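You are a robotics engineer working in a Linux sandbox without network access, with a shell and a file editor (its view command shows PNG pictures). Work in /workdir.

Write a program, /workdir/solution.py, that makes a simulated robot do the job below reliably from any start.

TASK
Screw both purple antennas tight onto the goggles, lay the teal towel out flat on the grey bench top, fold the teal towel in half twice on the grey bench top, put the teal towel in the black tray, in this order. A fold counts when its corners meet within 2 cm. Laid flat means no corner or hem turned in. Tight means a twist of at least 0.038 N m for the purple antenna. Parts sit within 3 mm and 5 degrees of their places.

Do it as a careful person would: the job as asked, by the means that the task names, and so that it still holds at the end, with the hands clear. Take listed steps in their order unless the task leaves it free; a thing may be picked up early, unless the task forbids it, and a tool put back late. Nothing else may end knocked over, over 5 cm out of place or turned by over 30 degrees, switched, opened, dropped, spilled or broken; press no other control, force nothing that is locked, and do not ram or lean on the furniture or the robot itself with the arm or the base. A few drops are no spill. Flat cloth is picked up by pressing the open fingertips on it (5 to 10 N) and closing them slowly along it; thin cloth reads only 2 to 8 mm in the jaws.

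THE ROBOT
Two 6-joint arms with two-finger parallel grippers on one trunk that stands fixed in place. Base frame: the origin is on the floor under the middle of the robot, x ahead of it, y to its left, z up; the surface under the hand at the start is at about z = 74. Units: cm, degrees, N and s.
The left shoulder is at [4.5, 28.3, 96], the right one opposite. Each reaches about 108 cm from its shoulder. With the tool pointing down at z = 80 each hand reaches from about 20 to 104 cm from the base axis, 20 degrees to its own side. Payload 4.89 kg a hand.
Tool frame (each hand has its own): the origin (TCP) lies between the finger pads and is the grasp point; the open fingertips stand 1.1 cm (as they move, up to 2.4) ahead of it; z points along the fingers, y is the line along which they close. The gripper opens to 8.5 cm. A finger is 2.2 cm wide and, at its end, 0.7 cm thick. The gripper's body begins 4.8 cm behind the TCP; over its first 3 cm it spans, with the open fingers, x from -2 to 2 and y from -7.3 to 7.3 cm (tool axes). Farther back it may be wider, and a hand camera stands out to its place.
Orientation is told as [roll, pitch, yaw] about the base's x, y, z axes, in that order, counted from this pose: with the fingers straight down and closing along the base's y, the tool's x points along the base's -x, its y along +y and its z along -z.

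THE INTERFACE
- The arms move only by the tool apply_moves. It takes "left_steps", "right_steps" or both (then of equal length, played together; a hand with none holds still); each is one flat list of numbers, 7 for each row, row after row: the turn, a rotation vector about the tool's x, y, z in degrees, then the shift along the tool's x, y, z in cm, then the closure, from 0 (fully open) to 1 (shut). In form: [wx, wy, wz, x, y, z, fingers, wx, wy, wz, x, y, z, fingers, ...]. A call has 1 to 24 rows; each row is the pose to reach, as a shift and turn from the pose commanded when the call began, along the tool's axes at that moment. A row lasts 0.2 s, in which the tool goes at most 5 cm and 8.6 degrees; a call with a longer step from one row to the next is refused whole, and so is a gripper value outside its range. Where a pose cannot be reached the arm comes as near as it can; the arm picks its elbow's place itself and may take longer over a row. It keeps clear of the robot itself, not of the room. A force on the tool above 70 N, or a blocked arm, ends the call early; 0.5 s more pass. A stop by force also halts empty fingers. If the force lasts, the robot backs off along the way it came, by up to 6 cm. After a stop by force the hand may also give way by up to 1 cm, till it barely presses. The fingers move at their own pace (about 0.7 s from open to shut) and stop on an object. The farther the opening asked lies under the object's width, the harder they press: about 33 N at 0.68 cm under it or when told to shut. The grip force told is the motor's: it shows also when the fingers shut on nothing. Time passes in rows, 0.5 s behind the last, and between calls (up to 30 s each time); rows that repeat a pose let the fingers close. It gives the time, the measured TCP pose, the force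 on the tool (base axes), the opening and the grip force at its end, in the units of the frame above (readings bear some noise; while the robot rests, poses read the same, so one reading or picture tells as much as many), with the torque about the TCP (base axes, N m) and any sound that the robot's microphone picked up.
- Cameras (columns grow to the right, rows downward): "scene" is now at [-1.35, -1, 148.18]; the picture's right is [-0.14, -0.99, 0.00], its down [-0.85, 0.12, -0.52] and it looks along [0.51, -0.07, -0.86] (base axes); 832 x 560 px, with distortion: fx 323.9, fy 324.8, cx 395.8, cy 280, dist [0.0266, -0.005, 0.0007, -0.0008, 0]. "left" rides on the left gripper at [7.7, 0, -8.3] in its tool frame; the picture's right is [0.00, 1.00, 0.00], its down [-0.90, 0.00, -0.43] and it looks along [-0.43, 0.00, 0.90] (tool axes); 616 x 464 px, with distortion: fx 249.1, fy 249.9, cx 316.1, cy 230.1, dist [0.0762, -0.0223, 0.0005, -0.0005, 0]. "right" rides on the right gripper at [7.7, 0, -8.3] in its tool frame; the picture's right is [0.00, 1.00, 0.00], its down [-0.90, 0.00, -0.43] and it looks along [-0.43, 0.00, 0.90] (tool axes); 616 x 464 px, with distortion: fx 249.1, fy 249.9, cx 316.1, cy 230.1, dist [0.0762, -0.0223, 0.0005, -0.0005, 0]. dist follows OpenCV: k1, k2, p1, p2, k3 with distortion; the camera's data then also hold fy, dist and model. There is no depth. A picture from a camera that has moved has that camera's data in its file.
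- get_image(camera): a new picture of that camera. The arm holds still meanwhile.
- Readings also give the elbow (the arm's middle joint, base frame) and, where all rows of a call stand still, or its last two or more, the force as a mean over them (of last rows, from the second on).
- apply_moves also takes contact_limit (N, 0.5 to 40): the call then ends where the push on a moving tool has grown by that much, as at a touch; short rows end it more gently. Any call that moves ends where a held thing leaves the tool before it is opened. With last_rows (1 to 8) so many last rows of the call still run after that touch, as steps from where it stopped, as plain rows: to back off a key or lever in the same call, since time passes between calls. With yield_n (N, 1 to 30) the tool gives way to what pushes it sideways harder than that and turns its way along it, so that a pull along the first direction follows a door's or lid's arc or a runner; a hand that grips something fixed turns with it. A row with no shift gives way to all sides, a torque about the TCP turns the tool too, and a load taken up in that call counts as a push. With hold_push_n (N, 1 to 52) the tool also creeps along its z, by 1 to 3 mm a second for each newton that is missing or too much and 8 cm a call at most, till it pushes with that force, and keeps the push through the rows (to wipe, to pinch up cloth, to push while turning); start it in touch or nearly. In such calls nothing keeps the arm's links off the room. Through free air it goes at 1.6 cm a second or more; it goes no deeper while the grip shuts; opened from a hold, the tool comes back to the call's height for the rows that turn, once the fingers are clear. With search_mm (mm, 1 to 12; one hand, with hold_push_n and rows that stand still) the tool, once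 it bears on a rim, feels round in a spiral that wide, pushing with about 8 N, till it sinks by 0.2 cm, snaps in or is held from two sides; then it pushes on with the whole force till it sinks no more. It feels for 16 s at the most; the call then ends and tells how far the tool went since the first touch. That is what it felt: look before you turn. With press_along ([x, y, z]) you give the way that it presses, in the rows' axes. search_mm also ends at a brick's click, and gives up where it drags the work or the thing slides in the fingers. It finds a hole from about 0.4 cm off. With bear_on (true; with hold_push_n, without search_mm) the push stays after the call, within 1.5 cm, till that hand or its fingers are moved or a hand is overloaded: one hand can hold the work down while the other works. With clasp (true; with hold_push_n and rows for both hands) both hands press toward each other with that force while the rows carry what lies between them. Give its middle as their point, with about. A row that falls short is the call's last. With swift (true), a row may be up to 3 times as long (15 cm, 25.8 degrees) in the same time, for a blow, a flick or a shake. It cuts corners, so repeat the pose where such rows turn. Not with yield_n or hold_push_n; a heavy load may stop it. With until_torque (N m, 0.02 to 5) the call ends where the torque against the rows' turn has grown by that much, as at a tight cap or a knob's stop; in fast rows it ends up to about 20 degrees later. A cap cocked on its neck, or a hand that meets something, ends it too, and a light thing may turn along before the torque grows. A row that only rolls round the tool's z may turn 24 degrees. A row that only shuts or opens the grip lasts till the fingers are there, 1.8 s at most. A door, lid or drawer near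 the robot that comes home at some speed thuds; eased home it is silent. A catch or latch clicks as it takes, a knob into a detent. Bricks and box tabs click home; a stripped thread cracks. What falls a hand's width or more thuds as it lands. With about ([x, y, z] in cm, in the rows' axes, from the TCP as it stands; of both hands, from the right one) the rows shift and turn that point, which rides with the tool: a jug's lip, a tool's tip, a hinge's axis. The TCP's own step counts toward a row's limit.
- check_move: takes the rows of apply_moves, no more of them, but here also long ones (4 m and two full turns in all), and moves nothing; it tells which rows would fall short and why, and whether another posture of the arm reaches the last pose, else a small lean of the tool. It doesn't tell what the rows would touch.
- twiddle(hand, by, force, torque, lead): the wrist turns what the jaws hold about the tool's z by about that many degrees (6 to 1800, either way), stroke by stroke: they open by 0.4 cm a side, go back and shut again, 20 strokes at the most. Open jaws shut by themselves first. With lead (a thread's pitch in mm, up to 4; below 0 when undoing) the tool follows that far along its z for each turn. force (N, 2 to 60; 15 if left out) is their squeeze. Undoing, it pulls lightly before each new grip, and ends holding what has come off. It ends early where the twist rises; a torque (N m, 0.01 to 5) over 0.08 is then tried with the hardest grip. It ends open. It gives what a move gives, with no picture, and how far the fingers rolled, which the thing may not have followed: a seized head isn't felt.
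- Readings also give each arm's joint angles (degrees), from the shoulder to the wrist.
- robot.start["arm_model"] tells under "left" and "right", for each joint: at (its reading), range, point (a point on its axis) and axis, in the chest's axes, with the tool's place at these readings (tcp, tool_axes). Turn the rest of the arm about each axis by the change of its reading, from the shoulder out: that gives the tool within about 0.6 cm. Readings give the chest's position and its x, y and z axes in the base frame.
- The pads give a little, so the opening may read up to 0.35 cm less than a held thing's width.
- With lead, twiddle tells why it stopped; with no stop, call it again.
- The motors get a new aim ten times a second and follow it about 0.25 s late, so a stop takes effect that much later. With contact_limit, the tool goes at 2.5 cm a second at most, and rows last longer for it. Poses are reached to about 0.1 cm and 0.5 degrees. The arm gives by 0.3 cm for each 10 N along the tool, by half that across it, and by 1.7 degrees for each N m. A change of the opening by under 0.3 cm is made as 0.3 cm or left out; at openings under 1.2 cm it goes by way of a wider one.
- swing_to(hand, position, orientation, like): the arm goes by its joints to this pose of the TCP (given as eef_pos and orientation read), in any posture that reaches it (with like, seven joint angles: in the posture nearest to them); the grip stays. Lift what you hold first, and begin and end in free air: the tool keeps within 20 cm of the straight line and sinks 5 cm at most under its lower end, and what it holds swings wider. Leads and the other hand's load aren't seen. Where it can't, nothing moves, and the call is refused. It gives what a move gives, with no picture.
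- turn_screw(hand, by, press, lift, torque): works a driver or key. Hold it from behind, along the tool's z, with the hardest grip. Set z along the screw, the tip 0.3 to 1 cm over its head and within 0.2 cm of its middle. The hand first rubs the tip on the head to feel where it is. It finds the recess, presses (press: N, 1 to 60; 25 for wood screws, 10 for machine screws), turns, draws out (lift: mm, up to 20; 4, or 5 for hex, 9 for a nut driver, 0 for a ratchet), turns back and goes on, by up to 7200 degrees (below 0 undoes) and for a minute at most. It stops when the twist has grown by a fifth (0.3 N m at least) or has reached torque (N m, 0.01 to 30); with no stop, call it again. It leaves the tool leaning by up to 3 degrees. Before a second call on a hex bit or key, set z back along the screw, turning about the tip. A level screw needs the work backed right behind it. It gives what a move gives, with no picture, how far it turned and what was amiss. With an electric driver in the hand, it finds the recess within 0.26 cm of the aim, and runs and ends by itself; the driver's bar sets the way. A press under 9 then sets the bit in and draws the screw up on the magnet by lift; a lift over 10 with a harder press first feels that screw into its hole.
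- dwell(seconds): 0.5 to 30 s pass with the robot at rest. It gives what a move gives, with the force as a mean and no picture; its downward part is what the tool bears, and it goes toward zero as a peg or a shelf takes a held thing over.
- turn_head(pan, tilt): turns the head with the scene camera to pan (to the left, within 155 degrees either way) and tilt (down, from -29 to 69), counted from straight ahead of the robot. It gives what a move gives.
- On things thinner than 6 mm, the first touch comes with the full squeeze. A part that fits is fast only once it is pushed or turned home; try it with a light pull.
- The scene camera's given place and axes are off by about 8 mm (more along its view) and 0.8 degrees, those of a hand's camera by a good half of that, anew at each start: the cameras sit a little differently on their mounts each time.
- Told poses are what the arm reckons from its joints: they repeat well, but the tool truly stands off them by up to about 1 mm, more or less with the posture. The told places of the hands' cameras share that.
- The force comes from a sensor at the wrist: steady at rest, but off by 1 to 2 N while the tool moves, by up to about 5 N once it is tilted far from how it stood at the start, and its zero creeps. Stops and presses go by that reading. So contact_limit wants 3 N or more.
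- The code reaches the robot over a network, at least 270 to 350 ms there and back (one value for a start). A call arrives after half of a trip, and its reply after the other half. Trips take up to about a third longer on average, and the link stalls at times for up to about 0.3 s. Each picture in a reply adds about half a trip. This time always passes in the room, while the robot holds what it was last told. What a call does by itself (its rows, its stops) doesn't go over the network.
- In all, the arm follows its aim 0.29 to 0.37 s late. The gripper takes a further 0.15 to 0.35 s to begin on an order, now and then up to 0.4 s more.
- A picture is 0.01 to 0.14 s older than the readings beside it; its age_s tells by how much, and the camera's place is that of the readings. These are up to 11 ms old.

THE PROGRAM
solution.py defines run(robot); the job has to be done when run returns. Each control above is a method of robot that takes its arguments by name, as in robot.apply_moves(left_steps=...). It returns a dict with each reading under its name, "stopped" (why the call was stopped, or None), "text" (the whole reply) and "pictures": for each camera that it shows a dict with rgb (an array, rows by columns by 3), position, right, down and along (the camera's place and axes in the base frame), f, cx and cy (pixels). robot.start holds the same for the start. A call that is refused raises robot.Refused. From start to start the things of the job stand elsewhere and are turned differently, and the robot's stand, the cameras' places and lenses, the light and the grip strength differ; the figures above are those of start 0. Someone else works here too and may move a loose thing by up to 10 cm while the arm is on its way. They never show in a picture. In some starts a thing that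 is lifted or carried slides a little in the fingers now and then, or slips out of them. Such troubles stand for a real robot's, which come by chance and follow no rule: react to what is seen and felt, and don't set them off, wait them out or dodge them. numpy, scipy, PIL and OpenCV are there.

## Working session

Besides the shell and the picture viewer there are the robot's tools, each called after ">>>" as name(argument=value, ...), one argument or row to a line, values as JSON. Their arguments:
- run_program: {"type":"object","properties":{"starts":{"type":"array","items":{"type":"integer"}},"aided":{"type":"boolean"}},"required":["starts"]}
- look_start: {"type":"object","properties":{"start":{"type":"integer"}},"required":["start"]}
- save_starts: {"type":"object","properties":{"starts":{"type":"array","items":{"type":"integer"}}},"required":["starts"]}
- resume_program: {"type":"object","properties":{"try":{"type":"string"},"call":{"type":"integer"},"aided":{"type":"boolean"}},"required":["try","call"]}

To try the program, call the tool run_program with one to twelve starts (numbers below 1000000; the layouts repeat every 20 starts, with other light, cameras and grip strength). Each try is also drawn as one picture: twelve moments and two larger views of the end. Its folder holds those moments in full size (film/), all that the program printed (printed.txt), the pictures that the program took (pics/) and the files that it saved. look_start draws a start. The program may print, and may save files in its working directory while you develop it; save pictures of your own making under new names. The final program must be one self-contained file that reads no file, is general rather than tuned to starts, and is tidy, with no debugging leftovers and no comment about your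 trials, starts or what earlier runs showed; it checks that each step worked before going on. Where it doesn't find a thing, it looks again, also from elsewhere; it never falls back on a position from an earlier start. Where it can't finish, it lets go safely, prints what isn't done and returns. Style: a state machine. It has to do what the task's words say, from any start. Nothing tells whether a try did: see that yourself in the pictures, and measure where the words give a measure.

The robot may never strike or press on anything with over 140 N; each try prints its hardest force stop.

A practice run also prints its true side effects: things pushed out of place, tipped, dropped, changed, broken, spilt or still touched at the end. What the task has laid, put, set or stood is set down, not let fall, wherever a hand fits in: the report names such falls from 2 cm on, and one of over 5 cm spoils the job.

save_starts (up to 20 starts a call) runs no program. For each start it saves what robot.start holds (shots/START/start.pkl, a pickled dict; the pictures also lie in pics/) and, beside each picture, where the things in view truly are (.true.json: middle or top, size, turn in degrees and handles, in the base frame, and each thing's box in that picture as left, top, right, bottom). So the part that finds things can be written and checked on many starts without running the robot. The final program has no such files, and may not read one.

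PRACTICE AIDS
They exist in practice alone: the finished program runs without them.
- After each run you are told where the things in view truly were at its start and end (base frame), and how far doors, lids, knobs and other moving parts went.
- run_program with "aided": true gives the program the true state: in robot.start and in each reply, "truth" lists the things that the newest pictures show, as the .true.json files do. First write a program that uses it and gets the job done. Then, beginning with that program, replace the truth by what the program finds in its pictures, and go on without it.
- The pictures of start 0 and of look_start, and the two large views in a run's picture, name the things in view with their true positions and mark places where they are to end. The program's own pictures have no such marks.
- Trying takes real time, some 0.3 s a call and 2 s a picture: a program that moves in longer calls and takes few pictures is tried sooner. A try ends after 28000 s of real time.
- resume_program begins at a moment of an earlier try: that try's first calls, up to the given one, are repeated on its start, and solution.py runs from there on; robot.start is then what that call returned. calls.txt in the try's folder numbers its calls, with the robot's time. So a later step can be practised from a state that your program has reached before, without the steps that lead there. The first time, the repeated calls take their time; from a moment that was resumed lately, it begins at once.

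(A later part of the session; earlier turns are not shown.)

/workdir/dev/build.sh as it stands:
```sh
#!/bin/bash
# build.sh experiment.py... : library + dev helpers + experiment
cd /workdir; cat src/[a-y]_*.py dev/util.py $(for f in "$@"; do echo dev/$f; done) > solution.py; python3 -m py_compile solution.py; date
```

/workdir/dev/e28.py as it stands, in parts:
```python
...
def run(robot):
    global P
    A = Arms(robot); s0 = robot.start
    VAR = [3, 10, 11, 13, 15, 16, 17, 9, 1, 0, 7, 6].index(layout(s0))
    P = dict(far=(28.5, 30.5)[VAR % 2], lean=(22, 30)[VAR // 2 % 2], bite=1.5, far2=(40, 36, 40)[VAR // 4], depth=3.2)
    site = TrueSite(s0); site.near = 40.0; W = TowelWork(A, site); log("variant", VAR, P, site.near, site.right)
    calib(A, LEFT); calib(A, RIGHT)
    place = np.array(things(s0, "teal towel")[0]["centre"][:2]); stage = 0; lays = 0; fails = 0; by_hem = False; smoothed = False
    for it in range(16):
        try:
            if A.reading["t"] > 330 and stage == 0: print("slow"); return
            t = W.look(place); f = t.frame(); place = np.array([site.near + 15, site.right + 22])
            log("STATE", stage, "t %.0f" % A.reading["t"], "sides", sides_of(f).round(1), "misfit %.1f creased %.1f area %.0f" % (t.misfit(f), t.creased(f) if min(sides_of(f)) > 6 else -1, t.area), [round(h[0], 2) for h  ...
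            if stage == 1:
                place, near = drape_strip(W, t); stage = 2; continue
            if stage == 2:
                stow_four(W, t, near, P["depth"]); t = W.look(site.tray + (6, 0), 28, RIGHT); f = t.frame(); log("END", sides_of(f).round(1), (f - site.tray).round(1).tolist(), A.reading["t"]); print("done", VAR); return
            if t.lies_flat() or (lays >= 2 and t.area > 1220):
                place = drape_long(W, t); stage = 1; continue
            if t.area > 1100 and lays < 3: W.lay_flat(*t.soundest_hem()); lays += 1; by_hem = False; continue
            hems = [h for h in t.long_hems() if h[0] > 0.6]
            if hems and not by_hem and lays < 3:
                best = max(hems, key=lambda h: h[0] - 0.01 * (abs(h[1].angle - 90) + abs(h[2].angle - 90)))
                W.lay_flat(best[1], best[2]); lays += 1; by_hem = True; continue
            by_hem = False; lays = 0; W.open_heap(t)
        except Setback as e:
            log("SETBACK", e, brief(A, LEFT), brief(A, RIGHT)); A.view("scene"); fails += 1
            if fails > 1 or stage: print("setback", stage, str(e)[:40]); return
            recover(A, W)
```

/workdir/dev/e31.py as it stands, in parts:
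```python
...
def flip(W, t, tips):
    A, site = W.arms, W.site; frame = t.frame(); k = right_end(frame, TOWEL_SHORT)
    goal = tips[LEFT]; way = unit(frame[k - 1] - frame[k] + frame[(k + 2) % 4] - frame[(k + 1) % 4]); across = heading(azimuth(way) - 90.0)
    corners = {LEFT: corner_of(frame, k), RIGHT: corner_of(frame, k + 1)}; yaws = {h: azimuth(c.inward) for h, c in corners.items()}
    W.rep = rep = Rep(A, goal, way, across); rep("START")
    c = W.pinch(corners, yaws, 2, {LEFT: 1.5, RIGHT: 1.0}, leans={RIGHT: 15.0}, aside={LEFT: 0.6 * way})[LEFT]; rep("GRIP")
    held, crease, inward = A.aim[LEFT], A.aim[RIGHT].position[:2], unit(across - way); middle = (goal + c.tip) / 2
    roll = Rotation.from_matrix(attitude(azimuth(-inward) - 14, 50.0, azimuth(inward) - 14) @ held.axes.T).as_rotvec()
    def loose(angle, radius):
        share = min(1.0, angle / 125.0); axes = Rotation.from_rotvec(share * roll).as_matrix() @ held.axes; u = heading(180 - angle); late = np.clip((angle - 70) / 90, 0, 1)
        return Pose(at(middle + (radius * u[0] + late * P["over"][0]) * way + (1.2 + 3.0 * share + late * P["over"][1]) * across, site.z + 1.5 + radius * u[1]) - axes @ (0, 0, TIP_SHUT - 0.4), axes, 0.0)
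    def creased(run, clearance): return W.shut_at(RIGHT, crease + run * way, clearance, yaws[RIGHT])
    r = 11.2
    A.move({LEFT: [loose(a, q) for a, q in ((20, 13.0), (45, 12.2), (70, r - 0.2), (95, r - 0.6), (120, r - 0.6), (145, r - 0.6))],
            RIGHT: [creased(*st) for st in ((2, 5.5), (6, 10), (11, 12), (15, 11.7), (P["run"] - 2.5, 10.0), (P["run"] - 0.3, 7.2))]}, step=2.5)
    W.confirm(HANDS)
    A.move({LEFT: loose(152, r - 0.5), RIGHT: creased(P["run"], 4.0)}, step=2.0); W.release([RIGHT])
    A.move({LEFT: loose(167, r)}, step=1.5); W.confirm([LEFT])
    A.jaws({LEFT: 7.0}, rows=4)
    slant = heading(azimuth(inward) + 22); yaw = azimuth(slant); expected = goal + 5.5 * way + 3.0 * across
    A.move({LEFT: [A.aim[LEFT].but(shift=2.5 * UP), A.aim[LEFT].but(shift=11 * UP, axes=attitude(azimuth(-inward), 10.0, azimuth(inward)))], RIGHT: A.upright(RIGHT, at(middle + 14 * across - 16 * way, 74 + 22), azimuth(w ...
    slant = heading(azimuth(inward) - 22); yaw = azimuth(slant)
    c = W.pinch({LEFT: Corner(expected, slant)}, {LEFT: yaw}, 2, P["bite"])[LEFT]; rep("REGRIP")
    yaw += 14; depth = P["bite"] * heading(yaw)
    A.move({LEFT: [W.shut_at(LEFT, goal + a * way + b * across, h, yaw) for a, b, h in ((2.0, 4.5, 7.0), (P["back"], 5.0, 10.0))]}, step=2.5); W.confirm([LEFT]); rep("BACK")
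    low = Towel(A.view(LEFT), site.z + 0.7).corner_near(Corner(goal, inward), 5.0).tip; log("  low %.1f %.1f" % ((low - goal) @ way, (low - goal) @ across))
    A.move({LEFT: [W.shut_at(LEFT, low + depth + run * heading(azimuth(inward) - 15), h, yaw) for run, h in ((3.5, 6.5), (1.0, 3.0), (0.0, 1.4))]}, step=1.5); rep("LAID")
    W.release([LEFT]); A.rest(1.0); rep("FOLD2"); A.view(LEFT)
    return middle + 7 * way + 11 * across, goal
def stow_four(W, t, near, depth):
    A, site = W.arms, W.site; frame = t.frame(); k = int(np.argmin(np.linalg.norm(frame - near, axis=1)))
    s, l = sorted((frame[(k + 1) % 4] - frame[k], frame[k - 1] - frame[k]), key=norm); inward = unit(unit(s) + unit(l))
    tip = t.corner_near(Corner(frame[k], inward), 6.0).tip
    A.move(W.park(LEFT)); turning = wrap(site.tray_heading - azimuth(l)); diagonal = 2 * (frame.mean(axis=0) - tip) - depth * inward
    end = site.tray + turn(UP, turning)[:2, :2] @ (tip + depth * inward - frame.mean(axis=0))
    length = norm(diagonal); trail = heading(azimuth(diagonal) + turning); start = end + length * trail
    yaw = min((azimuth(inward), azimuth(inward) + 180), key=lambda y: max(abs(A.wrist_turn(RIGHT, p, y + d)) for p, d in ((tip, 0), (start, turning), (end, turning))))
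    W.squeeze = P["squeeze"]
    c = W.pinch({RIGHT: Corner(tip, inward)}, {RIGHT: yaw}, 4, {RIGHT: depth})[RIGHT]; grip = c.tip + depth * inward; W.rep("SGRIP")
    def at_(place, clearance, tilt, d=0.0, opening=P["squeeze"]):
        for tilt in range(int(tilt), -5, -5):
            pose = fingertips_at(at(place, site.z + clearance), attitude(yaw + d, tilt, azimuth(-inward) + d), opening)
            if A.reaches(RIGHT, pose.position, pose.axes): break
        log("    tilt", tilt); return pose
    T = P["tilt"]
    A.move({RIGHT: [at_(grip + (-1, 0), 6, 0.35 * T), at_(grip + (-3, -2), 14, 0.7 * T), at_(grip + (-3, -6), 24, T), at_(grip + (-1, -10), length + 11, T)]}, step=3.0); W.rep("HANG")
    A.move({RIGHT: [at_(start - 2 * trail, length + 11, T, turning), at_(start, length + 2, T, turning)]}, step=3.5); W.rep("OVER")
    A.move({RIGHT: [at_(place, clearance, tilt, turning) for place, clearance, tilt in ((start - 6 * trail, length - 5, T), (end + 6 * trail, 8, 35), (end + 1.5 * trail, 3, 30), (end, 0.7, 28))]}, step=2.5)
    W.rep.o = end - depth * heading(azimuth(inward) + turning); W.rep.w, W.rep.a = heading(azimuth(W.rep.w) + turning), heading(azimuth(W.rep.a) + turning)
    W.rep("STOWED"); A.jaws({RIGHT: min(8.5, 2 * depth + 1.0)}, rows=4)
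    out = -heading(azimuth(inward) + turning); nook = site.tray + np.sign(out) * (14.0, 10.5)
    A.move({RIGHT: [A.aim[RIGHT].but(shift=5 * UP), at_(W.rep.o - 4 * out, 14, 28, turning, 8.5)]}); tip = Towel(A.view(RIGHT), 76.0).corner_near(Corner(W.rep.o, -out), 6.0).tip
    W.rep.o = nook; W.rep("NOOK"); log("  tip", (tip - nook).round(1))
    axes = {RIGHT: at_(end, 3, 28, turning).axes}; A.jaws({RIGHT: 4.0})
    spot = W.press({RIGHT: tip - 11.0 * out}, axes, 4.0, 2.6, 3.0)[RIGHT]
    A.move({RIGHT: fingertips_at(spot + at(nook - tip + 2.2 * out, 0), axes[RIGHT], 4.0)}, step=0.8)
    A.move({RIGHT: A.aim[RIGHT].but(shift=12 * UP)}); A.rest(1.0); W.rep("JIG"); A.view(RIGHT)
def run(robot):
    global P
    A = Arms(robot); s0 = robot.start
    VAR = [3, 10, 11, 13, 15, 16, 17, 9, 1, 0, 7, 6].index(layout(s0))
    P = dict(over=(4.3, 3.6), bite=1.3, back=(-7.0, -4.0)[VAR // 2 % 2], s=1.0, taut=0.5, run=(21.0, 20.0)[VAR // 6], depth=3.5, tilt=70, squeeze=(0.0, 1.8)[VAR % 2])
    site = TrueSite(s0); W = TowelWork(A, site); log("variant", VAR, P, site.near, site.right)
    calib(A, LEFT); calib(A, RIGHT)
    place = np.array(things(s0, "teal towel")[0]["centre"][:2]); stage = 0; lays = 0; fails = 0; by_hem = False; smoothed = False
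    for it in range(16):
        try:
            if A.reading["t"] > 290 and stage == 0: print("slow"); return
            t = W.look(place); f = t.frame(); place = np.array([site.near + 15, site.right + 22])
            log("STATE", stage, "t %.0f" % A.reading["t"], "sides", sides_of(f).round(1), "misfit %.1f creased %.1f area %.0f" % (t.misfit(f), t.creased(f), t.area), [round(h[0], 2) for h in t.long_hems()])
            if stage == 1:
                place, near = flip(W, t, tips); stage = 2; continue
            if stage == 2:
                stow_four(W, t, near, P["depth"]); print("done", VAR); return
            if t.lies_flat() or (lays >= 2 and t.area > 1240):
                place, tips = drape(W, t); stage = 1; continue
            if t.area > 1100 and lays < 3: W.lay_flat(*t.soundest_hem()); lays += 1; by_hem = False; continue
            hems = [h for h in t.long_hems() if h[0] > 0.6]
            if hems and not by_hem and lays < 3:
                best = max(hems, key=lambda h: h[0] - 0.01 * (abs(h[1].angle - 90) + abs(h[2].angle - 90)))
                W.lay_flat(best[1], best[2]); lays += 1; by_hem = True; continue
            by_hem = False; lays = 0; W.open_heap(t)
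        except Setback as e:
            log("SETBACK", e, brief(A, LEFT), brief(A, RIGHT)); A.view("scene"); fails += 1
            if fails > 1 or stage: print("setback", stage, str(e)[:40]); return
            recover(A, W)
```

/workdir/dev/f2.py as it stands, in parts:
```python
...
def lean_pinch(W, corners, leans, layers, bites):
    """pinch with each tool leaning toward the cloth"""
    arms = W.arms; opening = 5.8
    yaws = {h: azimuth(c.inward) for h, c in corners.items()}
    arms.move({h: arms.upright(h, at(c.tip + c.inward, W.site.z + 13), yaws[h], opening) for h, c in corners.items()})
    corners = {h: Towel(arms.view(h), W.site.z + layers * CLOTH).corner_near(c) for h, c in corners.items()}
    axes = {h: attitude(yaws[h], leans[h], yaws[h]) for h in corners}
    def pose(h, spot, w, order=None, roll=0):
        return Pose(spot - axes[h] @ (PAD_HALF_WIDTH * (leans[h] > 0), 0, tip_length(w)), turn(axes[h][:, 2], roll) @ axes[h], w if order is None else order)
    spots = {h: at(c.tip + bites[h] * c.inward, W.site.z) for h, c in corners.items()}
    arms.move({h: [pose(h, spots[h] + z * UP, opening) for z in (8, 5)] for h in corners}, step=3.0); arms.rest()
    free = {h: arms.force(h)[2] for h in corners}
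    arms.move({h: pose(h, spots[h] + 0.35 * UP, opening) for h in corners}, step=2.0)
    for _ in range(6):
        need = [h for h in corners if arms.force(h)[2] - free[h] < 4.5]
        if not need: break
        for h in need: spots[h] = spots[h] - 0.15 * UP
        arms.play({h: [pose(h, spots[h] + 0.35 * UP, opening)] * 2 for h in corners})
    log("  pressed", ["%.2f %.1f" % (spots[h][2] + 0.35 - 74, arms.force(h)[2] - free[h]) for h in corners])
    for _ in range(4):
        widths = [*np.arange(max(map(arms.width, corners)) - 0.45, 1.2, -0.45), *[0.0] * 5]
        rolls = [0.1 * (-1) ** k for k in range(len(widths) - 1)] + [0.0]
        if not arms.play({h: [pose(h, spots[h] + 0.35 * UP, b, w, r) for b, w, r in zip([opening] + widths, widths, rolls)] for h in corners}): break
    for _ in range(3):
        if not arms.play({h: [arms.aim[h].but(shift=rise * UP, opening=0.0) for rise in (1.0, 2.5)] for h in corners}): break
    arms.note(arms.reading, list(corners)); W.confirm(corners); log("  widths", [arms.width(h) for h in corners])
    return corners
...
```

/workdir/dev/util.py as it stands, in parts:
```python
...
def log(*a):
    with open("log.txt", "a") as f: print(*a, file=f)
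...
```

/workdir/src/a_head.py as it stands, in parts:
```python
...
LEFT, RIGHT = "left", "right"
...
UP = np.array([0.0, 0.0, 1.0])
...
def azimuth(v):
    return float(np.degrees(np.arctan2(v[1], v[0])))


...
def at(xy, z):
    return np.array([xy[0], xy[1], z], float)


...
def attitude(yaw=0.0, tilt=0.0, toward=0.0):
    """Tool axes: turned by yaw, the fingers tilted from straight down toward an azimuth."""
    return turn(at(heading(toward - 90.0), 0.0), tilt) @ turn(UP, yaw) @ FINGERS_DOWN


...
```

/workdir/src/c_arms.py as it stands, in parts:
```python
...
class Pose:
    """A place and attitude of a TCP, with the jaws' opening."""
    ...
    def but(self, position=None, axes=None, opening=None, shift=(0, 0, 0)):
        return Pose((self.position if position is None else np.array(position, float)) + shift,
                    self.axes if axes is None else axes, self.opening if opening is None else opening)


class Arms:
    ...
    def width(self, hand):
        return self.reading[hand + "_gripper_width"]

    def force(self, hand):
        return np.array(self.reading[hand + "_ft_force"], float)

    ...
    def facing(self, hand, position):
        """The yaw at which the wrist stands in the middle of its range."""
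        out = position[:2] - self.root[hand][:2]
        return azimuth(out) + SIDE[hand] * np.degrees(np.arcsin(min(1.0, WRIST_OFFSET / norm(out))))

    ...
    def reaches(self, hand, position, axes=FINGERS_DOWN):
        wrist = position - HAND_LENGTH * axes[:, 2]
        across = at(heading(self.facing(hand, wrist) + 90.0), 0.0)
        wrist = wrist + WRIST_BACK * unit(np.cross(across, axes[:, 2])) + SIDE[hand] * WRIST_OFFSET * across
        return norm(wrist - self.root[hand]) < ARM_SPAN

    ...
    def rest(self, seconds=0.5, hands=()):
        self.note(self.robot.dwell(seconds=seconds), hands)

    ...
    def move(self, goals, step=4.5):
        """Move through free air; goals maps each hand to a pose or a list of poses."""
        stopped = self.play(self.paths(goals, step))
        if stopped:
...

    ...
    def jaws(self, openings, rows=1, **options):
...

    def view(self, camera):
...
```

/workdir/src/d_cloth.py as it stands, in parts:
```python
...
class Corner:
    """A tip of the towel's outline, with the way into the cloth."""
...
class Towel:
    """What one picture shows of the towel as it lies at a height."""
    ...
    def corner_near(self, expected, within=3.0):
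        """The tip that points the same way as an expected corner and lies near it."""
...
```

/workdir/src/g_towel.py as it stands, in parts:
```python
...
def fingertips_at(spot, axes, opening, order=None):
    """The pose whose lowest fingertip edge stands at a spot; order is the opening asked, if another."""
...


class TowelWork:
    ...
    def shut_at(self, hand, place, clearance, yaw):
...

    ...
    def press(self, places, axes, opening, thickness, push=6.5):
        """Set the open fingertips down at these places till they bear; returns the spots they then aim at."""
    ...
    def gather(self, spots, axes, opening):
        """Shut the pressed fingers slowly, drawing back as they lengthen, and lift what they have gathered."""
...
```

```bash
cd /workdir; for s in 3 10 11 13 15 16 17 9 1 0 7 6; do echo "== $s"; grep -E "^(FOLD1|START|GRIP|BACK|  low|LAID|FOLD2|SGRIP|HANG|STOWED|NOOK|JIG|PQ right . 4|  tip)" runs/042_start$s/log.txt | cut -c1-130; done
```

```text
== 3
FOLD1 Ln(-0.3 0.3 0.4) Lf(0.4 -29.4 0.3) Rn(0.1 1.0 0.4) Rf(-0.0 -27.3 1.4) m30.4 (0.52, 76.2)
START C(1.0 0.1 0.4) D(0.3 -0.3 0.4) B(-27.3 -0.7 1.4) A(-29.4 -0.4 0.3) max 30.4 (0.52, 76.2) F 0.8
GRIP C(0.3 0.7 0.4) D(-0.4 0.2 0.5) B(-27.7 0.6 3.3) A(-28.6 -0.0 3.7) max 28.9 (0.43, 79.9) F 6.4
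BACK C(0.6 0.8 0.5) D(-0.3 0.3 0.5) B(-6.2 4.3 11.9) A(-7.1 5.2 12.4) max 8.9 (0.24, 86.6) F 0.7
  low 0.2 0.7
LAID C(0.8 0.7 0.8) D(-0.2 0.3 0.4) B(0.0 0.9 3.4) A(-0.9 1.8 3.8) max 2.0 (0.27, 78.6) F 1.6
FOLD2 C(0.9 1.0 0.6) D(-0.3 0.4 0.5) B(0.5 -0.5 1.9) A(0.3 -0.0 3.2) max 1.6 (0.28, 79.3) F 0.7
PQ right 0 4 {'right': 3.5} ang 90 w 1.56 along -3.6 lat 0.2 z -0.5 t 285.4
SGRIP C(0.9 0.9 4.8) D(0.9 1.0 3.0) B(1.1 -0.6 4.7) A(0.8 -1.1 6.2) max 2.1 (0.23, 81.7) F 0.9
HANG C(-11.5 2.3 36.2) D(-10.4 0.5 35.4) B(-11.5 1.3 37.5) A(-13.7 2.0 38.1) max 3.7 (0.09, 112.1) F 0.7
STOWED C(-0.2 0.8 5.2) D(0.1 -0.1 2.9) B(0.1 -0.4 5.8) A(-0.9 -0.4 7.3) max 1.4 (0.2, 81.7) F 0.6
NOOK C(-3.0 4.1 2.6) D(-3.2 4.3 1.6) B(-2.4 2.3 2.0) A(-1.8 2.9 4.7) max 2.1 (0.23, 79.8) F 0.8
  tip [ 2.5 -2. ]
JIG C(-0.6 1.4 1.5) D(-1.1 0.6 1.2) B(-0.3 0.1 0.7) A(-0.0 0.4 2.6) max 1.3 (0.21, 79.8) F 0.9
== 10
FOLD1 Ln(-0.2 0.1 0.4) Lf(1.5 -29.3 0.3) Rn(-0.1 0.7 1.2) Rf(1.7 -28.3 0.9) m30.0 (0.51, 75.7)
START C(0.1 -0.2 0.4) D(0.7 -0.1 1.2) B(-28.4 0.1 0.9) A(-29.4 -0.1 0.3) max 30.0 (0.51, 75.7) F 0.4
GRIP C(-0.6 -0.3 0.3) D(0.1 -0.1 1.2) B(-27.9 1.0 3.4) A(-28.6 -0.1 3.1) max 28.6 (0.46, 78.6) F 3.1
BACK C(-0.4 -0.1 0.4) D(0.2 0.1 1.2) B(-6.3 4.4 11.9) A(-6.7 4.9 13.4) max 8.4 (0.24, 87.4) F 0.2
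  low -0.1 0.2
LAID C(-0.4 -0.1 0.3) D(0.3 -0.0 1.0) B(-0.5 0.5 3.3) A(-1.0 0.9 4.7) max 1.6 (0.24, 78.8) F 1.0
FOLD2 C(-0.3 0.1 0.3) D(0.6 0.3 1.0) B(-1.2 -0.7 2.3) A(0.3 -0.5 2.9) max 2.0 (0.25, 78.6) F 0.2
PQ right 0 4 {'right': 3.5} ang 90 w 1.92 along -3.5 lat -1.6 z 0.4 t 393.9
SGRIP C(0.2 -0.2 0.8) D(0.1 -0.3 2.8) B(-1.3 -0.5 5.8) A(-0.4 -0.3 6.6) max 1.5 (0.21, 80.8) F 0.4
HANG C(-7.4 -2.9 13.0) D(-11.3 -1.0 37.8) B(-14.3 1.0 38.5) A(-14.0 2.0 39.3) max 8.2 (0.11, 113.3) F 0.4
STOWED C(-5.6 8.6 0.7) D(-0.7 -1.8 0.8) B(-1.3 -0.4 5.7) A(-0.9 0.2 6.3) max 11.4 (0.2, 80.3) F 0.5
NOOK C(-8.3 12.3 0.7) D(-3.0 2.7 0.8) B(-3.2 1.8 2.0) A(-2.1 1.9 2.1) max 12.1 (0.24, 79.2) F 0.6
  tip [ 1.9 -2.2]
JIG C(-5.5 8.8 0.7) D(-0.6 0.5 0.7) B(-1.1 0.1 1.4) A(-0.1 0.1 1.4) max 10.2 (0.21, 79.3) F 0.6
== 11
== 13
FOLD1 Ln(-0.7 -0.2 0.4) Lf(3.9 -29.6 0.4) Rn(-0.4 0.9 0.9) Rf(3.6 -27.7 0.9) m30.8 (0.51, 76.6)
START C(-0.1 -0.7 0.4) D(0.9 -0.2 0.9) B(-28.0 -1.0 0.9) A(-29.9 -1.0 0.4) max 30.8 (0.51, 76.6) F 0.7
GRIP C(-2.0 -0.4 0.3) D(-0.5 0.1 0.9) B(-28.6 -0.3 3.5) A(-29.6 -0.5 1.7) max 29.1 (0.43, 79.2) F 1.5
BACK C(-1.4 -0.2 0.4) D(0.0 0.3 0.9) B(-3.2 4.3 10.9) A(-4.3 5.2 13.1) max 6.5 (0.24, 87.3) F 0.8
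  low -0.5 0.2
LAID C(-1.4 -0.2 0.4) D(0.0 0.3 0.9) B(-0.7 0.3 2.4) A(-1.6 1.1 4.6) max 1.8 (0.25, 79.5) F 0.9
FOLD2 C(-1.4 -0.2 0.4) D(0.0 0.3 0.9) B(-2.4 -0.8 1.9) A(-1.6 0.2 3.3) max 2.6 (0.25, 79.7) F 1.0
PQ right 0 4 {'right': 3.5} ang 90 w 1.83 along -3.4 lat -0.1 z -0.5 t 254.7
SGRIP C(0.1 1.2 1.1) D(-1.0 0.1 4.4) B(-0.2 0.2 5.9) A(-0.9 1.0 8.3) max 1.5 (0.2, 83.1) F 1.2
HANG C(-10.4 -2.1 36.0) D(-13.1 -0.5 37.3) B(-13.5 1.4 38.5) A(-15.3 3.5 38.3) max 7.4 (0.09, 112.5) F 1.1
STOWED C(0.9 0.5 0.7) D(-0.1 0.0 3.6) B(0.0 1.2 6.7) A(-1.6 2.6 7.9) max 3.2 (0.19, 82.1) F 0.6
NOOK C(-0.9 5.8 0.7) D(-3.1 3.5 2.2) B(-1.2 4.9 4.2) A(-2.3 4.3 6.5) max 3.3 (0.21, 81.5) F 0.6
  tip [ 4.2 -2.5]
JIG C(-0.0 0.9 0.7) D(-0.1 0.1 2.5) B(1.6 -0.9 5.6) A(0.3 -1.5 7.1) max 2.5 (0.2, 82.0) F 0.6
== 15
FOLD1 Ln(-0.5 -0.0 0.3) Lf(1.2 -29.6 0.6) Rn(-0.3 0.6 1.0) Rf(0.7 -28.0 0.9) m30.2 (0.52, 76.1)
START C(-0.0 -0.5 0.3) D(0.6 -0.2 1.0) B(-28.0 -0.8 0.9) A(-29.7 -0.4 0.6) max 30.2 (0.52, 76.1) F 0.8
GRIP C(-1.2 -0.0 0.3) D(-0.4 0.2 0.8) B(-28.5 0.1 3.8) A(-29.1 -0.4 2.8) max 28.6 (0.44, 79.2) F 5.5
BACK C(-1.0 0.1 0.3) D(-0.1 0.3 0.9) B(-6.4 4.5 10.9) A(-7.8 5.6 12.8) max 9.3 (0.24, 86.8) F 0.8
  low -0.4 0.3
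LAID C(-1.0 0.1 0.3) D(-0.1 0.3 0.8) B(-0.9 0.7 2.4) A(-2.3 1.8 4.3) max 2.6 (0.25, 80.2) F 1.4
FOLD2 C(-1.1 -0.0 0.3) D(-0.2 0.2 0.8) B(1.1 1.0 1.3) A(1.0 1.6 3.4) max 2.7 (0.26, 80.1) F 1.2
PQ right 0 4 {'right': 3.5} ang 90 w 1.44 along -3.1 lat 0.3 z 0.9 t 250.3
SGRIP C(0.5 2.1 1.2) D(0.3 1.2 3.2) B(1.2 1.3 2.6) A(0.4 1.4 6.1) max 1.1 (0.21, 81.3) F 1.2
HANG C(-1.9 -7.0 15.3) D(-10.3 -0.3 36.0) B(-10.3 1.1 36.9) A(-13.3 2.5 37.6) max 14.8 (0.11, 111.6) F 0.8
STOWED C(-3.2 9.0 0.7) D(0.4 1.1 2.2) B(0.7 0.8 3.7) A(-1.0 1.6 5.8) max 9.1 (0.2, 80.3) F 0.8
NOOK C(-7.0 12.6 0.7) D(-5.6 2.4 0.9) B(-5.1 1.7 1.3) A(-2.7 3.0 3.0) max 11.1 (0.23, 79.3) F 1.1
  tip [ 2.8 -2.7]
JIG C(-2.7 8.6 0.7) D(-2.4 -0.1 0.7) B(-1.1 0.0 0.7) A(-0.1 0.1 3.1) max 8.9 (0.22, 79.7) F 1.0
== 16
FOLD1 Ln(-0.4 -0.0 0.3) Lf(3.1 -29.4 0.5) Rn(-0.2 0.8 1.0) Rf(3.3 -27.7 0.9) m30.4 (0.51, 76.4)
START C(0.0 -0.4 0.3) D(0.8 -0.1 1.0) B(-27.9 -0.2 0.9) A(-29.6 -0.6 0.5) max 30.4 (0.51, 76.4) F 0.4
GRIP C(-0.7 0.1 0.3) D(0.3 0.5 1.0) B(-27.8 0.3 5.0) A(-28.0 0.1 2.6) max 28.4 (0.44, 80.1) F 0.9
BACK C(-0.5 0.2 0.3) D(0.4 0.7 1.0) B(-6.4 4.7 11.8) A(-7.0 4.9 12.4) max 8.5 (0.24, 86.4) F 0.5
  low -0.1 0.4
LAID C(-0.5 0.2 0.3) D(0.4 0.7 1.0) B(-0.5 0.9 3.2) A(-1.1 1.1 3.8) max 1.5 (0.25, 78.7) F 0.4
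FOLD2 C(-0.5 0.2 0.3) D(0.4 0.7 0.6) B(0.5 -0.3 1.4) A(1.9 0.8 1.8) max 2.5 (0.27, 77.9) F 0.7
PQ right 0 4 {'right': 3.5} ang 90 w 2.09 along -2.7 lat -0.2 z 1.3 t 241.0
SGRIP C(-0.2 0.6 2.6) D(1.0 1.2 3.6) B(1.2 0.3 5.6) A(0.3 1.1 6.5) max 1.4 (0.22, 80.8) F 0.5
HANG C(-10.9 -0.8 36.9) D(-10.4 0.9 37.7) B(-12.4 1.4 39.1) A(-13.0 2.6 38.5) max 4.0 (0.1, 113.1) F 0.5
STOWED C(-0.9 -0.4 2.7) D(-0.0 0.7 4.2) B(-1.0 0.4 6.4) A(-1.6 1.5 6.6) max 2.0 (0.21, 80.6) F 0.3
NOOK C(-3.8 2.1 1.0) D(-2.6 3.4 1.1) B(-2.4 1.6 2.6) A(-2.0 2.1 3.6) max 1.8 (0.25, 78.6) F 0.4
  tip [ 2.2 -2.1]
JIG C(-2.9 0.1 1.0) D(-0.9 0.7 0.7) B(-0.8 0.1 2.5) A(-0.1 0.1 2.7) max 2.8 (0.23, 78.7) F 0.7
== 17
FOLD1 Ln(-0.6 0.1 0.3) Lf(-0.4 -29.5 0.5) Rn(-0.3 0.7 0.9) Rf(-0.7 -28.0 0.9) m30.2 (0.5, 76.4)
START C(0.1 -0.6 0.3) D(0.7 -0.3 0.9) B(-28.0 -1.4 0.9) A(-29.5 -1.2 0.5) max 30.2 (0.5, 76.4) F 0.1
GRIP C(-1.7 -0.6 0.3) D(-0.7 -0.9 0.8) B(-28.3 -0.6 3.2) A(-29.4 -0.9 2.7) max 28.7 (0.44, 79.2) F 4.7
BACK C(-1.5 -0.4 0.3) D(-0.4 -0.7 0.8) B(-2.9 4.0 11.2) A(-4.3 5.3 13.0) max 7.2 (0.24, 87.3) F 0.2
  low -0.7 -0.7
LAID C(-1.5 -0.4 0.3) D(-0.4 -0.8 0.8) B(-0.6 -0.9 2.6) A(-2.0 0.4 4.4) max 2.0 (0.24, 79.2) F 0.6
FOLD2 C(-1.5 -0.4 0.3) D(-0.4 -0.8 0.9) B(-1.7 -1.3 2.2) A(-1.9 -0.2 4.1) max 1.6 (0.24, 79.3) F 0.3
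PQ right 0 4 {'right': 3.5} ang 90 w 1.04 along -2.5 lat 0.0 z -0.7 t 263.6
SGRIP C(-1.5 0.2 4.1) D(-0.9 0.6 5.0) B(-1.7 -0.6 7.4) A(-1.7 0.3 7.8) max 1.4 (0.2, 82.7) F 0.6
HANG C(-13.3 0.8 37.6) D(-13.5 1.9 38.0) B(-16.0 2.3 39.0) A(-15.8 3.4 38.7) max 3.6 (0.1, 113.0) F 0.6
STOWED C(-0.8 0.7 3.7) D(-0.5 1.3 4.8) B(-2.3 1.0 6.9) A(-2.1 2.2 7.1) max 2.0 (0.2, 81.1) F 0.7
NOOK C(-2.8 3.5 2.7) D(-2.4 3.3 3.2) B(-4.4 2.9 6.0) A(-4.1 3.6 6.2) max 2.1 (0.22, 80.8) F 0.4
  tip [ 3.2 -2.7]
JIG C(0.0 0.0 2.8) D(-0.1 0.1 3.3) B(-1.3 -1.6 6.2) A(-1.1 -0.9 6.6) max 2.1 (0.21, 81.0) F 0.2
== 9
FOLD1 Ln(-0.2 0.5 0.6) Lf(-0.9 -29.3 0.3) Rn(-0.1 0.8 1.7) Rf(-1.3 -27.3 1.2) m30.1 (0.52, 75.8)
START C(0.4 -0.2 0.6) D(0.7 -0.1 1.7) B(-27.4 -0.5 1.2) A(-29.4 -0.0 0.3) max 30.1 (0.52, 75.8) F 0.4
GRIP C(-0.5 0.2 0.6) D(-0.0 0.3 1.3) B(-27.7 0.8 3.4) A(-28.5 0.2 2.6) max 28.4 (0.44, 79.4) F 7.7
BACK C(-0.3 0.3 0.6) D(0.2 0.4 1.3) B(-2.8 4.1 9.9) A(-3.5 4.6 12.5) max 5.6 (0.23, 86.6) F 0.7
  low -0.4 0.5
LAID C(-0.3 0.2 0.3) D(0.2 0.4 0.8) B(-0.1 0.3 1.3) A(-0.8 0.9 3.8) max 1.1 (0.23, 79.2) F 1.3
FOLD2 C(-0.3 0.4 0.5) D(0.3 0.6 1.2) B(-0.7 -0.4 2.0) A(-0.7 0.2 3.7) max 1.3 (0.23, 79.6) F 0.4
PQ right 0 4 {'right': 3.5} ang 90 w 1.92 along -3.4 lat -1.6 z 0.6 t 323.6
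SGRIP C(1.1 1.7 1.3) D(0.4 0.5 3.4) B(0.8 1.2 5.7) A(-1.5 -0.2 6.3) max 3.2 (0.2, 82.2) F 0.7
HANG C(-8.9 -2.9 9.7) D(-11.7 0.7 36.6) B(-12.1 3.7 37.2) A(-14.6 2.4 37.1) max 7.7 (0.11, 111.2) F 0.5
STOWED C(-7.0 4.8 0.6) D(0.2 -1.2 1.9) B(0.5 1.4 5.7) A(-1.7 0.2 6.1) max 9.4 (0.21, 80.8) F 0.8
NOOK C(-8.0 10.1 0.7) D(1.4 5.8 1.5) B(-0.2 4.7 2.4) A(-2.5 3.6 2.9) max 10.4 (0.24, 80.0) F 0.8
  tip [ 4.6 -1. ]
JIG C(-6.9 4.4 0.7) D(-0.0 0.3 0.7) B(0.0 0.1 3.2) A(-0.6 0.1 3.6) max 8.2 (0.23, 79.8) F 0.6
== 1
FOLD1 Ln(-0.0 0.4 0.3) Lf(-0.7 -29.5 0.3) Rn(-0.4 0.4 1.1) Rf(-0.7 -28.1 0.9) m29.9 (0.51, 75.9)
START C(0.4 -0.0 0.3) D(0.4 -0.4 1.1) B(-28.1 -0.5 0.9) A(-29.5 -0.5 0.3) max 29.9 (0.51, 75.9) F 1.0
GRIP C(-0.7 0.2 0.3) D(-0.1 0.5 0.7) B(-28.3 0.3 3.5) A(-28.8 -0.7 2.6) max 28.7 (0.44, 79.5) F 5.8
BACK C(-0.2 0.4 0.3) D(0.4 0.7 0.7) B(-5.9 4.1 10.6) A(-6.5 4.6 12.0) max 7.9 (0.24, 86.2) F 1.3
  low 0.0 0.5
LAID C(-0.2 0.4 0.3) D(0.4 0.7 0.7) B(0.1 0.5 2.1) A(-0.5 0.9 3.4) max 0.9 (0.26, 78.6) F 0.9
FOLD2 C(-0.2 0.4 0.3) D(0.4 0.7 0.7) B(0.5 0.9 1.3) A(0.6 1.2 4.0) max 1.1 (0.26, 78.7) F 0.5
PQ right 0 4 {'right': 3.5} ang 90 w 1.44 along -3.6 lat 0.7 z -1.1 t 324.8
SGRIP C(1.2 2.6 0.9) D(1.0 1.7 3.9) B(0.5 1.3 4.3) A(0.5 0.1 7.4) max 2.7 (0.21, 82.0) F 0.9
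HANG C(-4.3 -0.1 13.1) D(-11.1 2.3 36.9) B(-11.8 1.9 36.9) A(-14.6 3.2 39.0) max 10.8 (0.1, 113.0) F 0.3
STOWED C(-3.2 13.7 0.7) D(1.0 1.1 3.6) B(0.3 0.8 3.9) A(-0.8 0.6 7.5) max 13.3 (0.18, 81.5) F 0.3
NOOK C(-5.4 18.3 0.6) D(-1.8 3.9 1.8) B(-1.2 4.4 1.8) A(-1.6 2.0 4.8) max 16.8 (0.21, 80.2) F 0.7
  tip [ 1.5 -1.5]
JIG C(-3.8 16.2 0.6) D(-0.2 0.5 1.7) B(0.0 1.2 0.7) A(-0.1 0.1 3.0) max 16.5 (0.21, 79.6) F 0.9
== 0
FOLD1 Ln(-0.3 0.5 0.7) Lf(-0.0 -29.1 0.3) Rn(0.1 0.9 2.0) Rf(-0.4 -27.4 1.1) m30.0 (0.52, 76.0)
START C(0.5 -0.3 0.7) D(0.9 0.1 2.0) B(-27.3 -1.1 1.1) A(-29.1 -0.7 0.3) max 30.0 (0.52, 76.0) F 1.0
GRIP C(-0.3 0.2 0.4) D(0.5 0.7 1.5) B(-27.2 0.3 3.0) A(-28.5 -0.4 2.7) max 29.0 (0.44, 79.3) F 7.3
BACK C(0.1 0.4 0.4) D(0.9 1.0 1.4) B(-6.0 4.2 11.2) A(-6.6 4.7 12.6) max 8.4 (0.24, 87.0) F 1.2
  low 0.2 0.6
LAID C(0.1 0.4 0.3) D(0.9 1.0 1.1) B(0.1 0.7 2.6) A(-0.5 1.2 4.0) max 1.4 (0.25, 79.1) F 0.6
FOLD2 C(0.1 0.4 0.3) D(1.0 1.1 1.2) B(-0.8 0.0 1.5) A(0.0 0.5 2.6) max 2.1 (0.26, 79.0) F 1.0
PQ right 0 4 {'right': 3.5} ang 90 w 1.68 along -3.0 lat -0.2 z -1.1 t 278.9
SGRIP C(1.8 1.8 1.3) D(1.0 2.6 5.3) B(-0.2 1.3 4.6) A(0.4 -0.4 5.0) max 3.1 (0.24, 81.3) F 0.9
HANG C(-15.1 -11.7 11.6) D(-10.5 2.7 35.3) B(-12.0 1.8 35.5) A(-12.4 1.1 37.0) max 15.1 (0.11, 111.0) F 0.5
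STOWED C(0.7 11.1 0.7) D(0.1 0.2 3.7) B(-0.3 0.4 4.1) A(-0.2 -0.9 5.4) max 12.0 (0.19, 79.8) F 0.8
NOOK C(-1.0 16.9 0.7) D(0.9 6.8 2.3) B(-1.9 4.5 2.4) A(-1.6 3.7 4.6) max 13.3 (0.21, 79.6) F 0.9
  tip [ 4.7 -1. ]
JIG C(0.9 10.9 0.7) D(0.0 0.7 3.2) B(-0.1 0.3 2.2) A(0.4 -0.1 4.0) max 11.0 (0.2, 80.1) F 0.6
== 7
FOLD1 Ln(-0.9 -0.4 0.3) Lf(0.8 -29.3 0.9) Rn(0.1 1.0 0.9) Rf(0.6 -27.2 1.9) m30.3 (0.52, 76.0)
START C(-0.4 -0.9 0.3) D(0.9 0.2 0.9) B(-27.2 -1.0 1.9) A(-29.3 -0.9 0.9) max 30.3 (0.52, 76.0) F 0.6
GRIP C(-0.3 0.1 0.3) D(0.8 1.2 0.9) B(-27.7 0.3 4.4) A(-28.3 -0.3 2.5) max 29.1 (0.44, 79.0) F 5.9
BACK C(-0.2 0.1 0.3) D(1.0 1.2 0.8) B(-3.4 4.4 11.7) A(-3.7 4.8 12.6) max 6.0 (0.24, 86.9) F 0.5
  low 0.1 0.7
LAID C(-0.2 0.1 0.3) D(1.0 1.2 0.8) B(-0.4 0.9 3.1) A(-0.6 1.4 4.0) max 1.6 (0.24, 78.7) F 0.9
FOLD2 C(-0.2 0.1 0.3) D(1.0 1.2 0.9) B(-0.7 -0.0 2.1) A(0.1 0.2 2.5) max 2.1 (0.25, 79.0) F 0.2
PQ right 0 4 {'right': 3.5} ang 90 w 1.85 along -3.8 lat 0.3 z 0.2 t 396.8
SGRIP C(0.5 0.7 1.8) D(1.1 1.8 4.6) B(0.6 0.9 5.5) A(0.5 0.7 6.2) max 1.2 (0.2, 80.9) F 0.3
HANG C(-9.6 -0.9 36.0) D(-11.6 2.4 37.3) B(-12.7 2.3 37.9) A(-13.4 2.5 38.2) max 5.1 (0.1, 112.2) F 0.5
STOWED C(0.7 -1.0 1.1) D(0.7 0.8 4.8) B(0.0 0.2 5.5) A(-0.0 0.7 6.3) max 1.8 (0.18, 80.3) F 0.5
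NOOK C(-2.9 2.7 1.5) D(-1.2 4.4 3.3) B(-2.6 2.7 3.5) A(-1.8 2.9 4.0) max 2.4 (0.21, 80.2) F 0.4
  tip [ 2.9 -1.7]
JIG C(-0.1 0.1 2.2) D(0.7 -0.1 4.6) B(-0.6 -1.4 4.7) A(0.5 -1.2 5.5) max 1.8 (0.19, 80.7) F 0.3
== 6
FOLD1 Ln(-0.1 0.4 0.4) Lf(-2.3 -29.3 0.9) Rn(-0.2 0.9 3.1) Rf(-2.5 -26.8 0.9) m30.3 (0.5, 77.1)
START C(0.4 -0.1 0.4) D(0.9 -0.2 3.1) B(-26.9 -0.5 0.9) A(-29.4 -0.1 0.9) max 30.3 (0.5, 77.1) F 0.5
GRIP C(-0.7 -0.0 0.4) D(0.9 0.7 1.8) B(-27.5 1.2 3.6) A(-28.7 -0.0 3.4) max 29.5 (0.44, 79.3) F 7.0
BACK C(-0.5 0.1 0.3) D(1.2 0.7 1.4) B(-3.5 4.4 11.5) A(-3.6 4.9 12.2) max 6.4 (0.25, 86.6) F 0.7
  low 0.7 0.5
LAID C(-0.5 -0.0 0.3) D(1.3 0.6 1.2) B(0.2 0.7 2.9) A(0.0 1.2 3.6) max 1.9 (0.26, 78.8) F 1.1
FOLD2 C(-0.5 -0.0 0.3) D(1.2 0.7 1.3) B(-0.5 -0.2 2.1) A(0.0 0.2 2.9) max 1.9 (0.26, 79.3) F 0.9
```

```bash
cd /workdir; python3 - <<'E'
s=open('dev/e31.py').read()
s=s.replace('''    A.move({LEFT: [W.shut_at(LEFT, low + depth + run''','''    low = low + P["bias"] * across
    A.move({LEFT: [W.shut_at(LEFT, low + depth + run''')
old=s[s.index('    W.squeeze = P["squeeze"]'):s.index('    def at_(')]
new='''    axes = {RIGHT: next(a for a in (attitude(yaw, lean, A.facing(RIGHT, tip)) for lean in range(0, 65, 5)) if A.reaches(RIGHT, at(tip + 2.0, 82.0), a))}
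    lean = np.degrees(np.arccos(-axes[RIGHT][2, 2])); log("  lean %.0f" % lean, tip.round(1))
    if lean > 0: axes = {RIGHT: attitude(yaw, min(35, 1.5 * lean + 5), azimuth(inward))}
    A.move({RIGHT: Pose(at(tip + inward, site.z + 13), axes[RIGHT], 8.5)})
    c = Towel(A.view(RIGHT), site.z + 1.2).corner_near(Corner(tip, inward), 4.0); grip = c.tip + depth * inward
    spot = W.press({RIGHT: c.tip + 0.8 * inward}, axes, 8.5, 0.0, 5.0)[RIGHT]; spot[:2] = grip
    A.move({RIGHT: fingertips_at(spot, axes[RIGHT], 8.5)}, step=0.5); W.rep("SLID"); log("   F", A.force(RIGHT))
    W.gather({RIGHT: spot}, axes, 8.5); W.rep("SGRIP"); log("   w", A.width(RIGHT)); A.view("scene")
'''
s=s.replace(old,new).replace('opening=P["squeeze"]','opening=0.0')
old=s[s.index('    axes = {RIGHT: at_(end, 3, 28'):s.index('def run(')]
new='''    axes = {RIGHT: at_(end, 3, 28, turning).axes}; A.jaws({RIGHT: 2.5})
    W.press({RIGHT: tip - 4.5 * out}, axes, 2.5, 2.6, 4.0); A.move({RIGHT: A.aim[RIGHT].but(shift=6 * UP)}); W.rep("PAT")
    A.move({RIGHT: at_(tip - 4 * out, 14, 28, turning, 8.5)}); tip = Towel(A.view(RIGHT), 76.0).corner_near(Corner(tip, -out), 6.0).tip; A.jaws({RIGHT: 4.0})
    spot = W.press({RIGHT: tip - P["far"] * out}, axes, 4.0, 2.6, 3.0)[RIGHT]
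    A.move({RIGHT: fingertips_at(spot + at(nook - tip + 1.2 * out, 0), axes[RIGHT], 4.0)}, step=0.8)
    A.move({RIGHT: A.aim[RIGHT].but(shift=12 * UP)}); A.rest(1.0); W.rep("JIG"); A.view(RIGHT)
'''
s=s.replace(old,new)
old=s[s.index('    P = dict('):s.index('    site = TrueSite')]
s=s.replace(old,'''    P = dict(over=(4.3, 3.6), bite=1.3, back=-4.0, s=(0.0, 0.4)[VAR // 6], taut=0.5, run=20.0, depth=(3.2, 4.2)[VAR % 2], tilt=70, bias=0.4, far=(7.0, 11.0)[VAR // 2 % 2])\n''')
s=s.replace('> 290 and','> 330 and')
open('dev/e32.py','w').write(s)
E
dev/build.sh e32.py
```

```text
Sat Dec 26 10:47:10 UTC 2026
```

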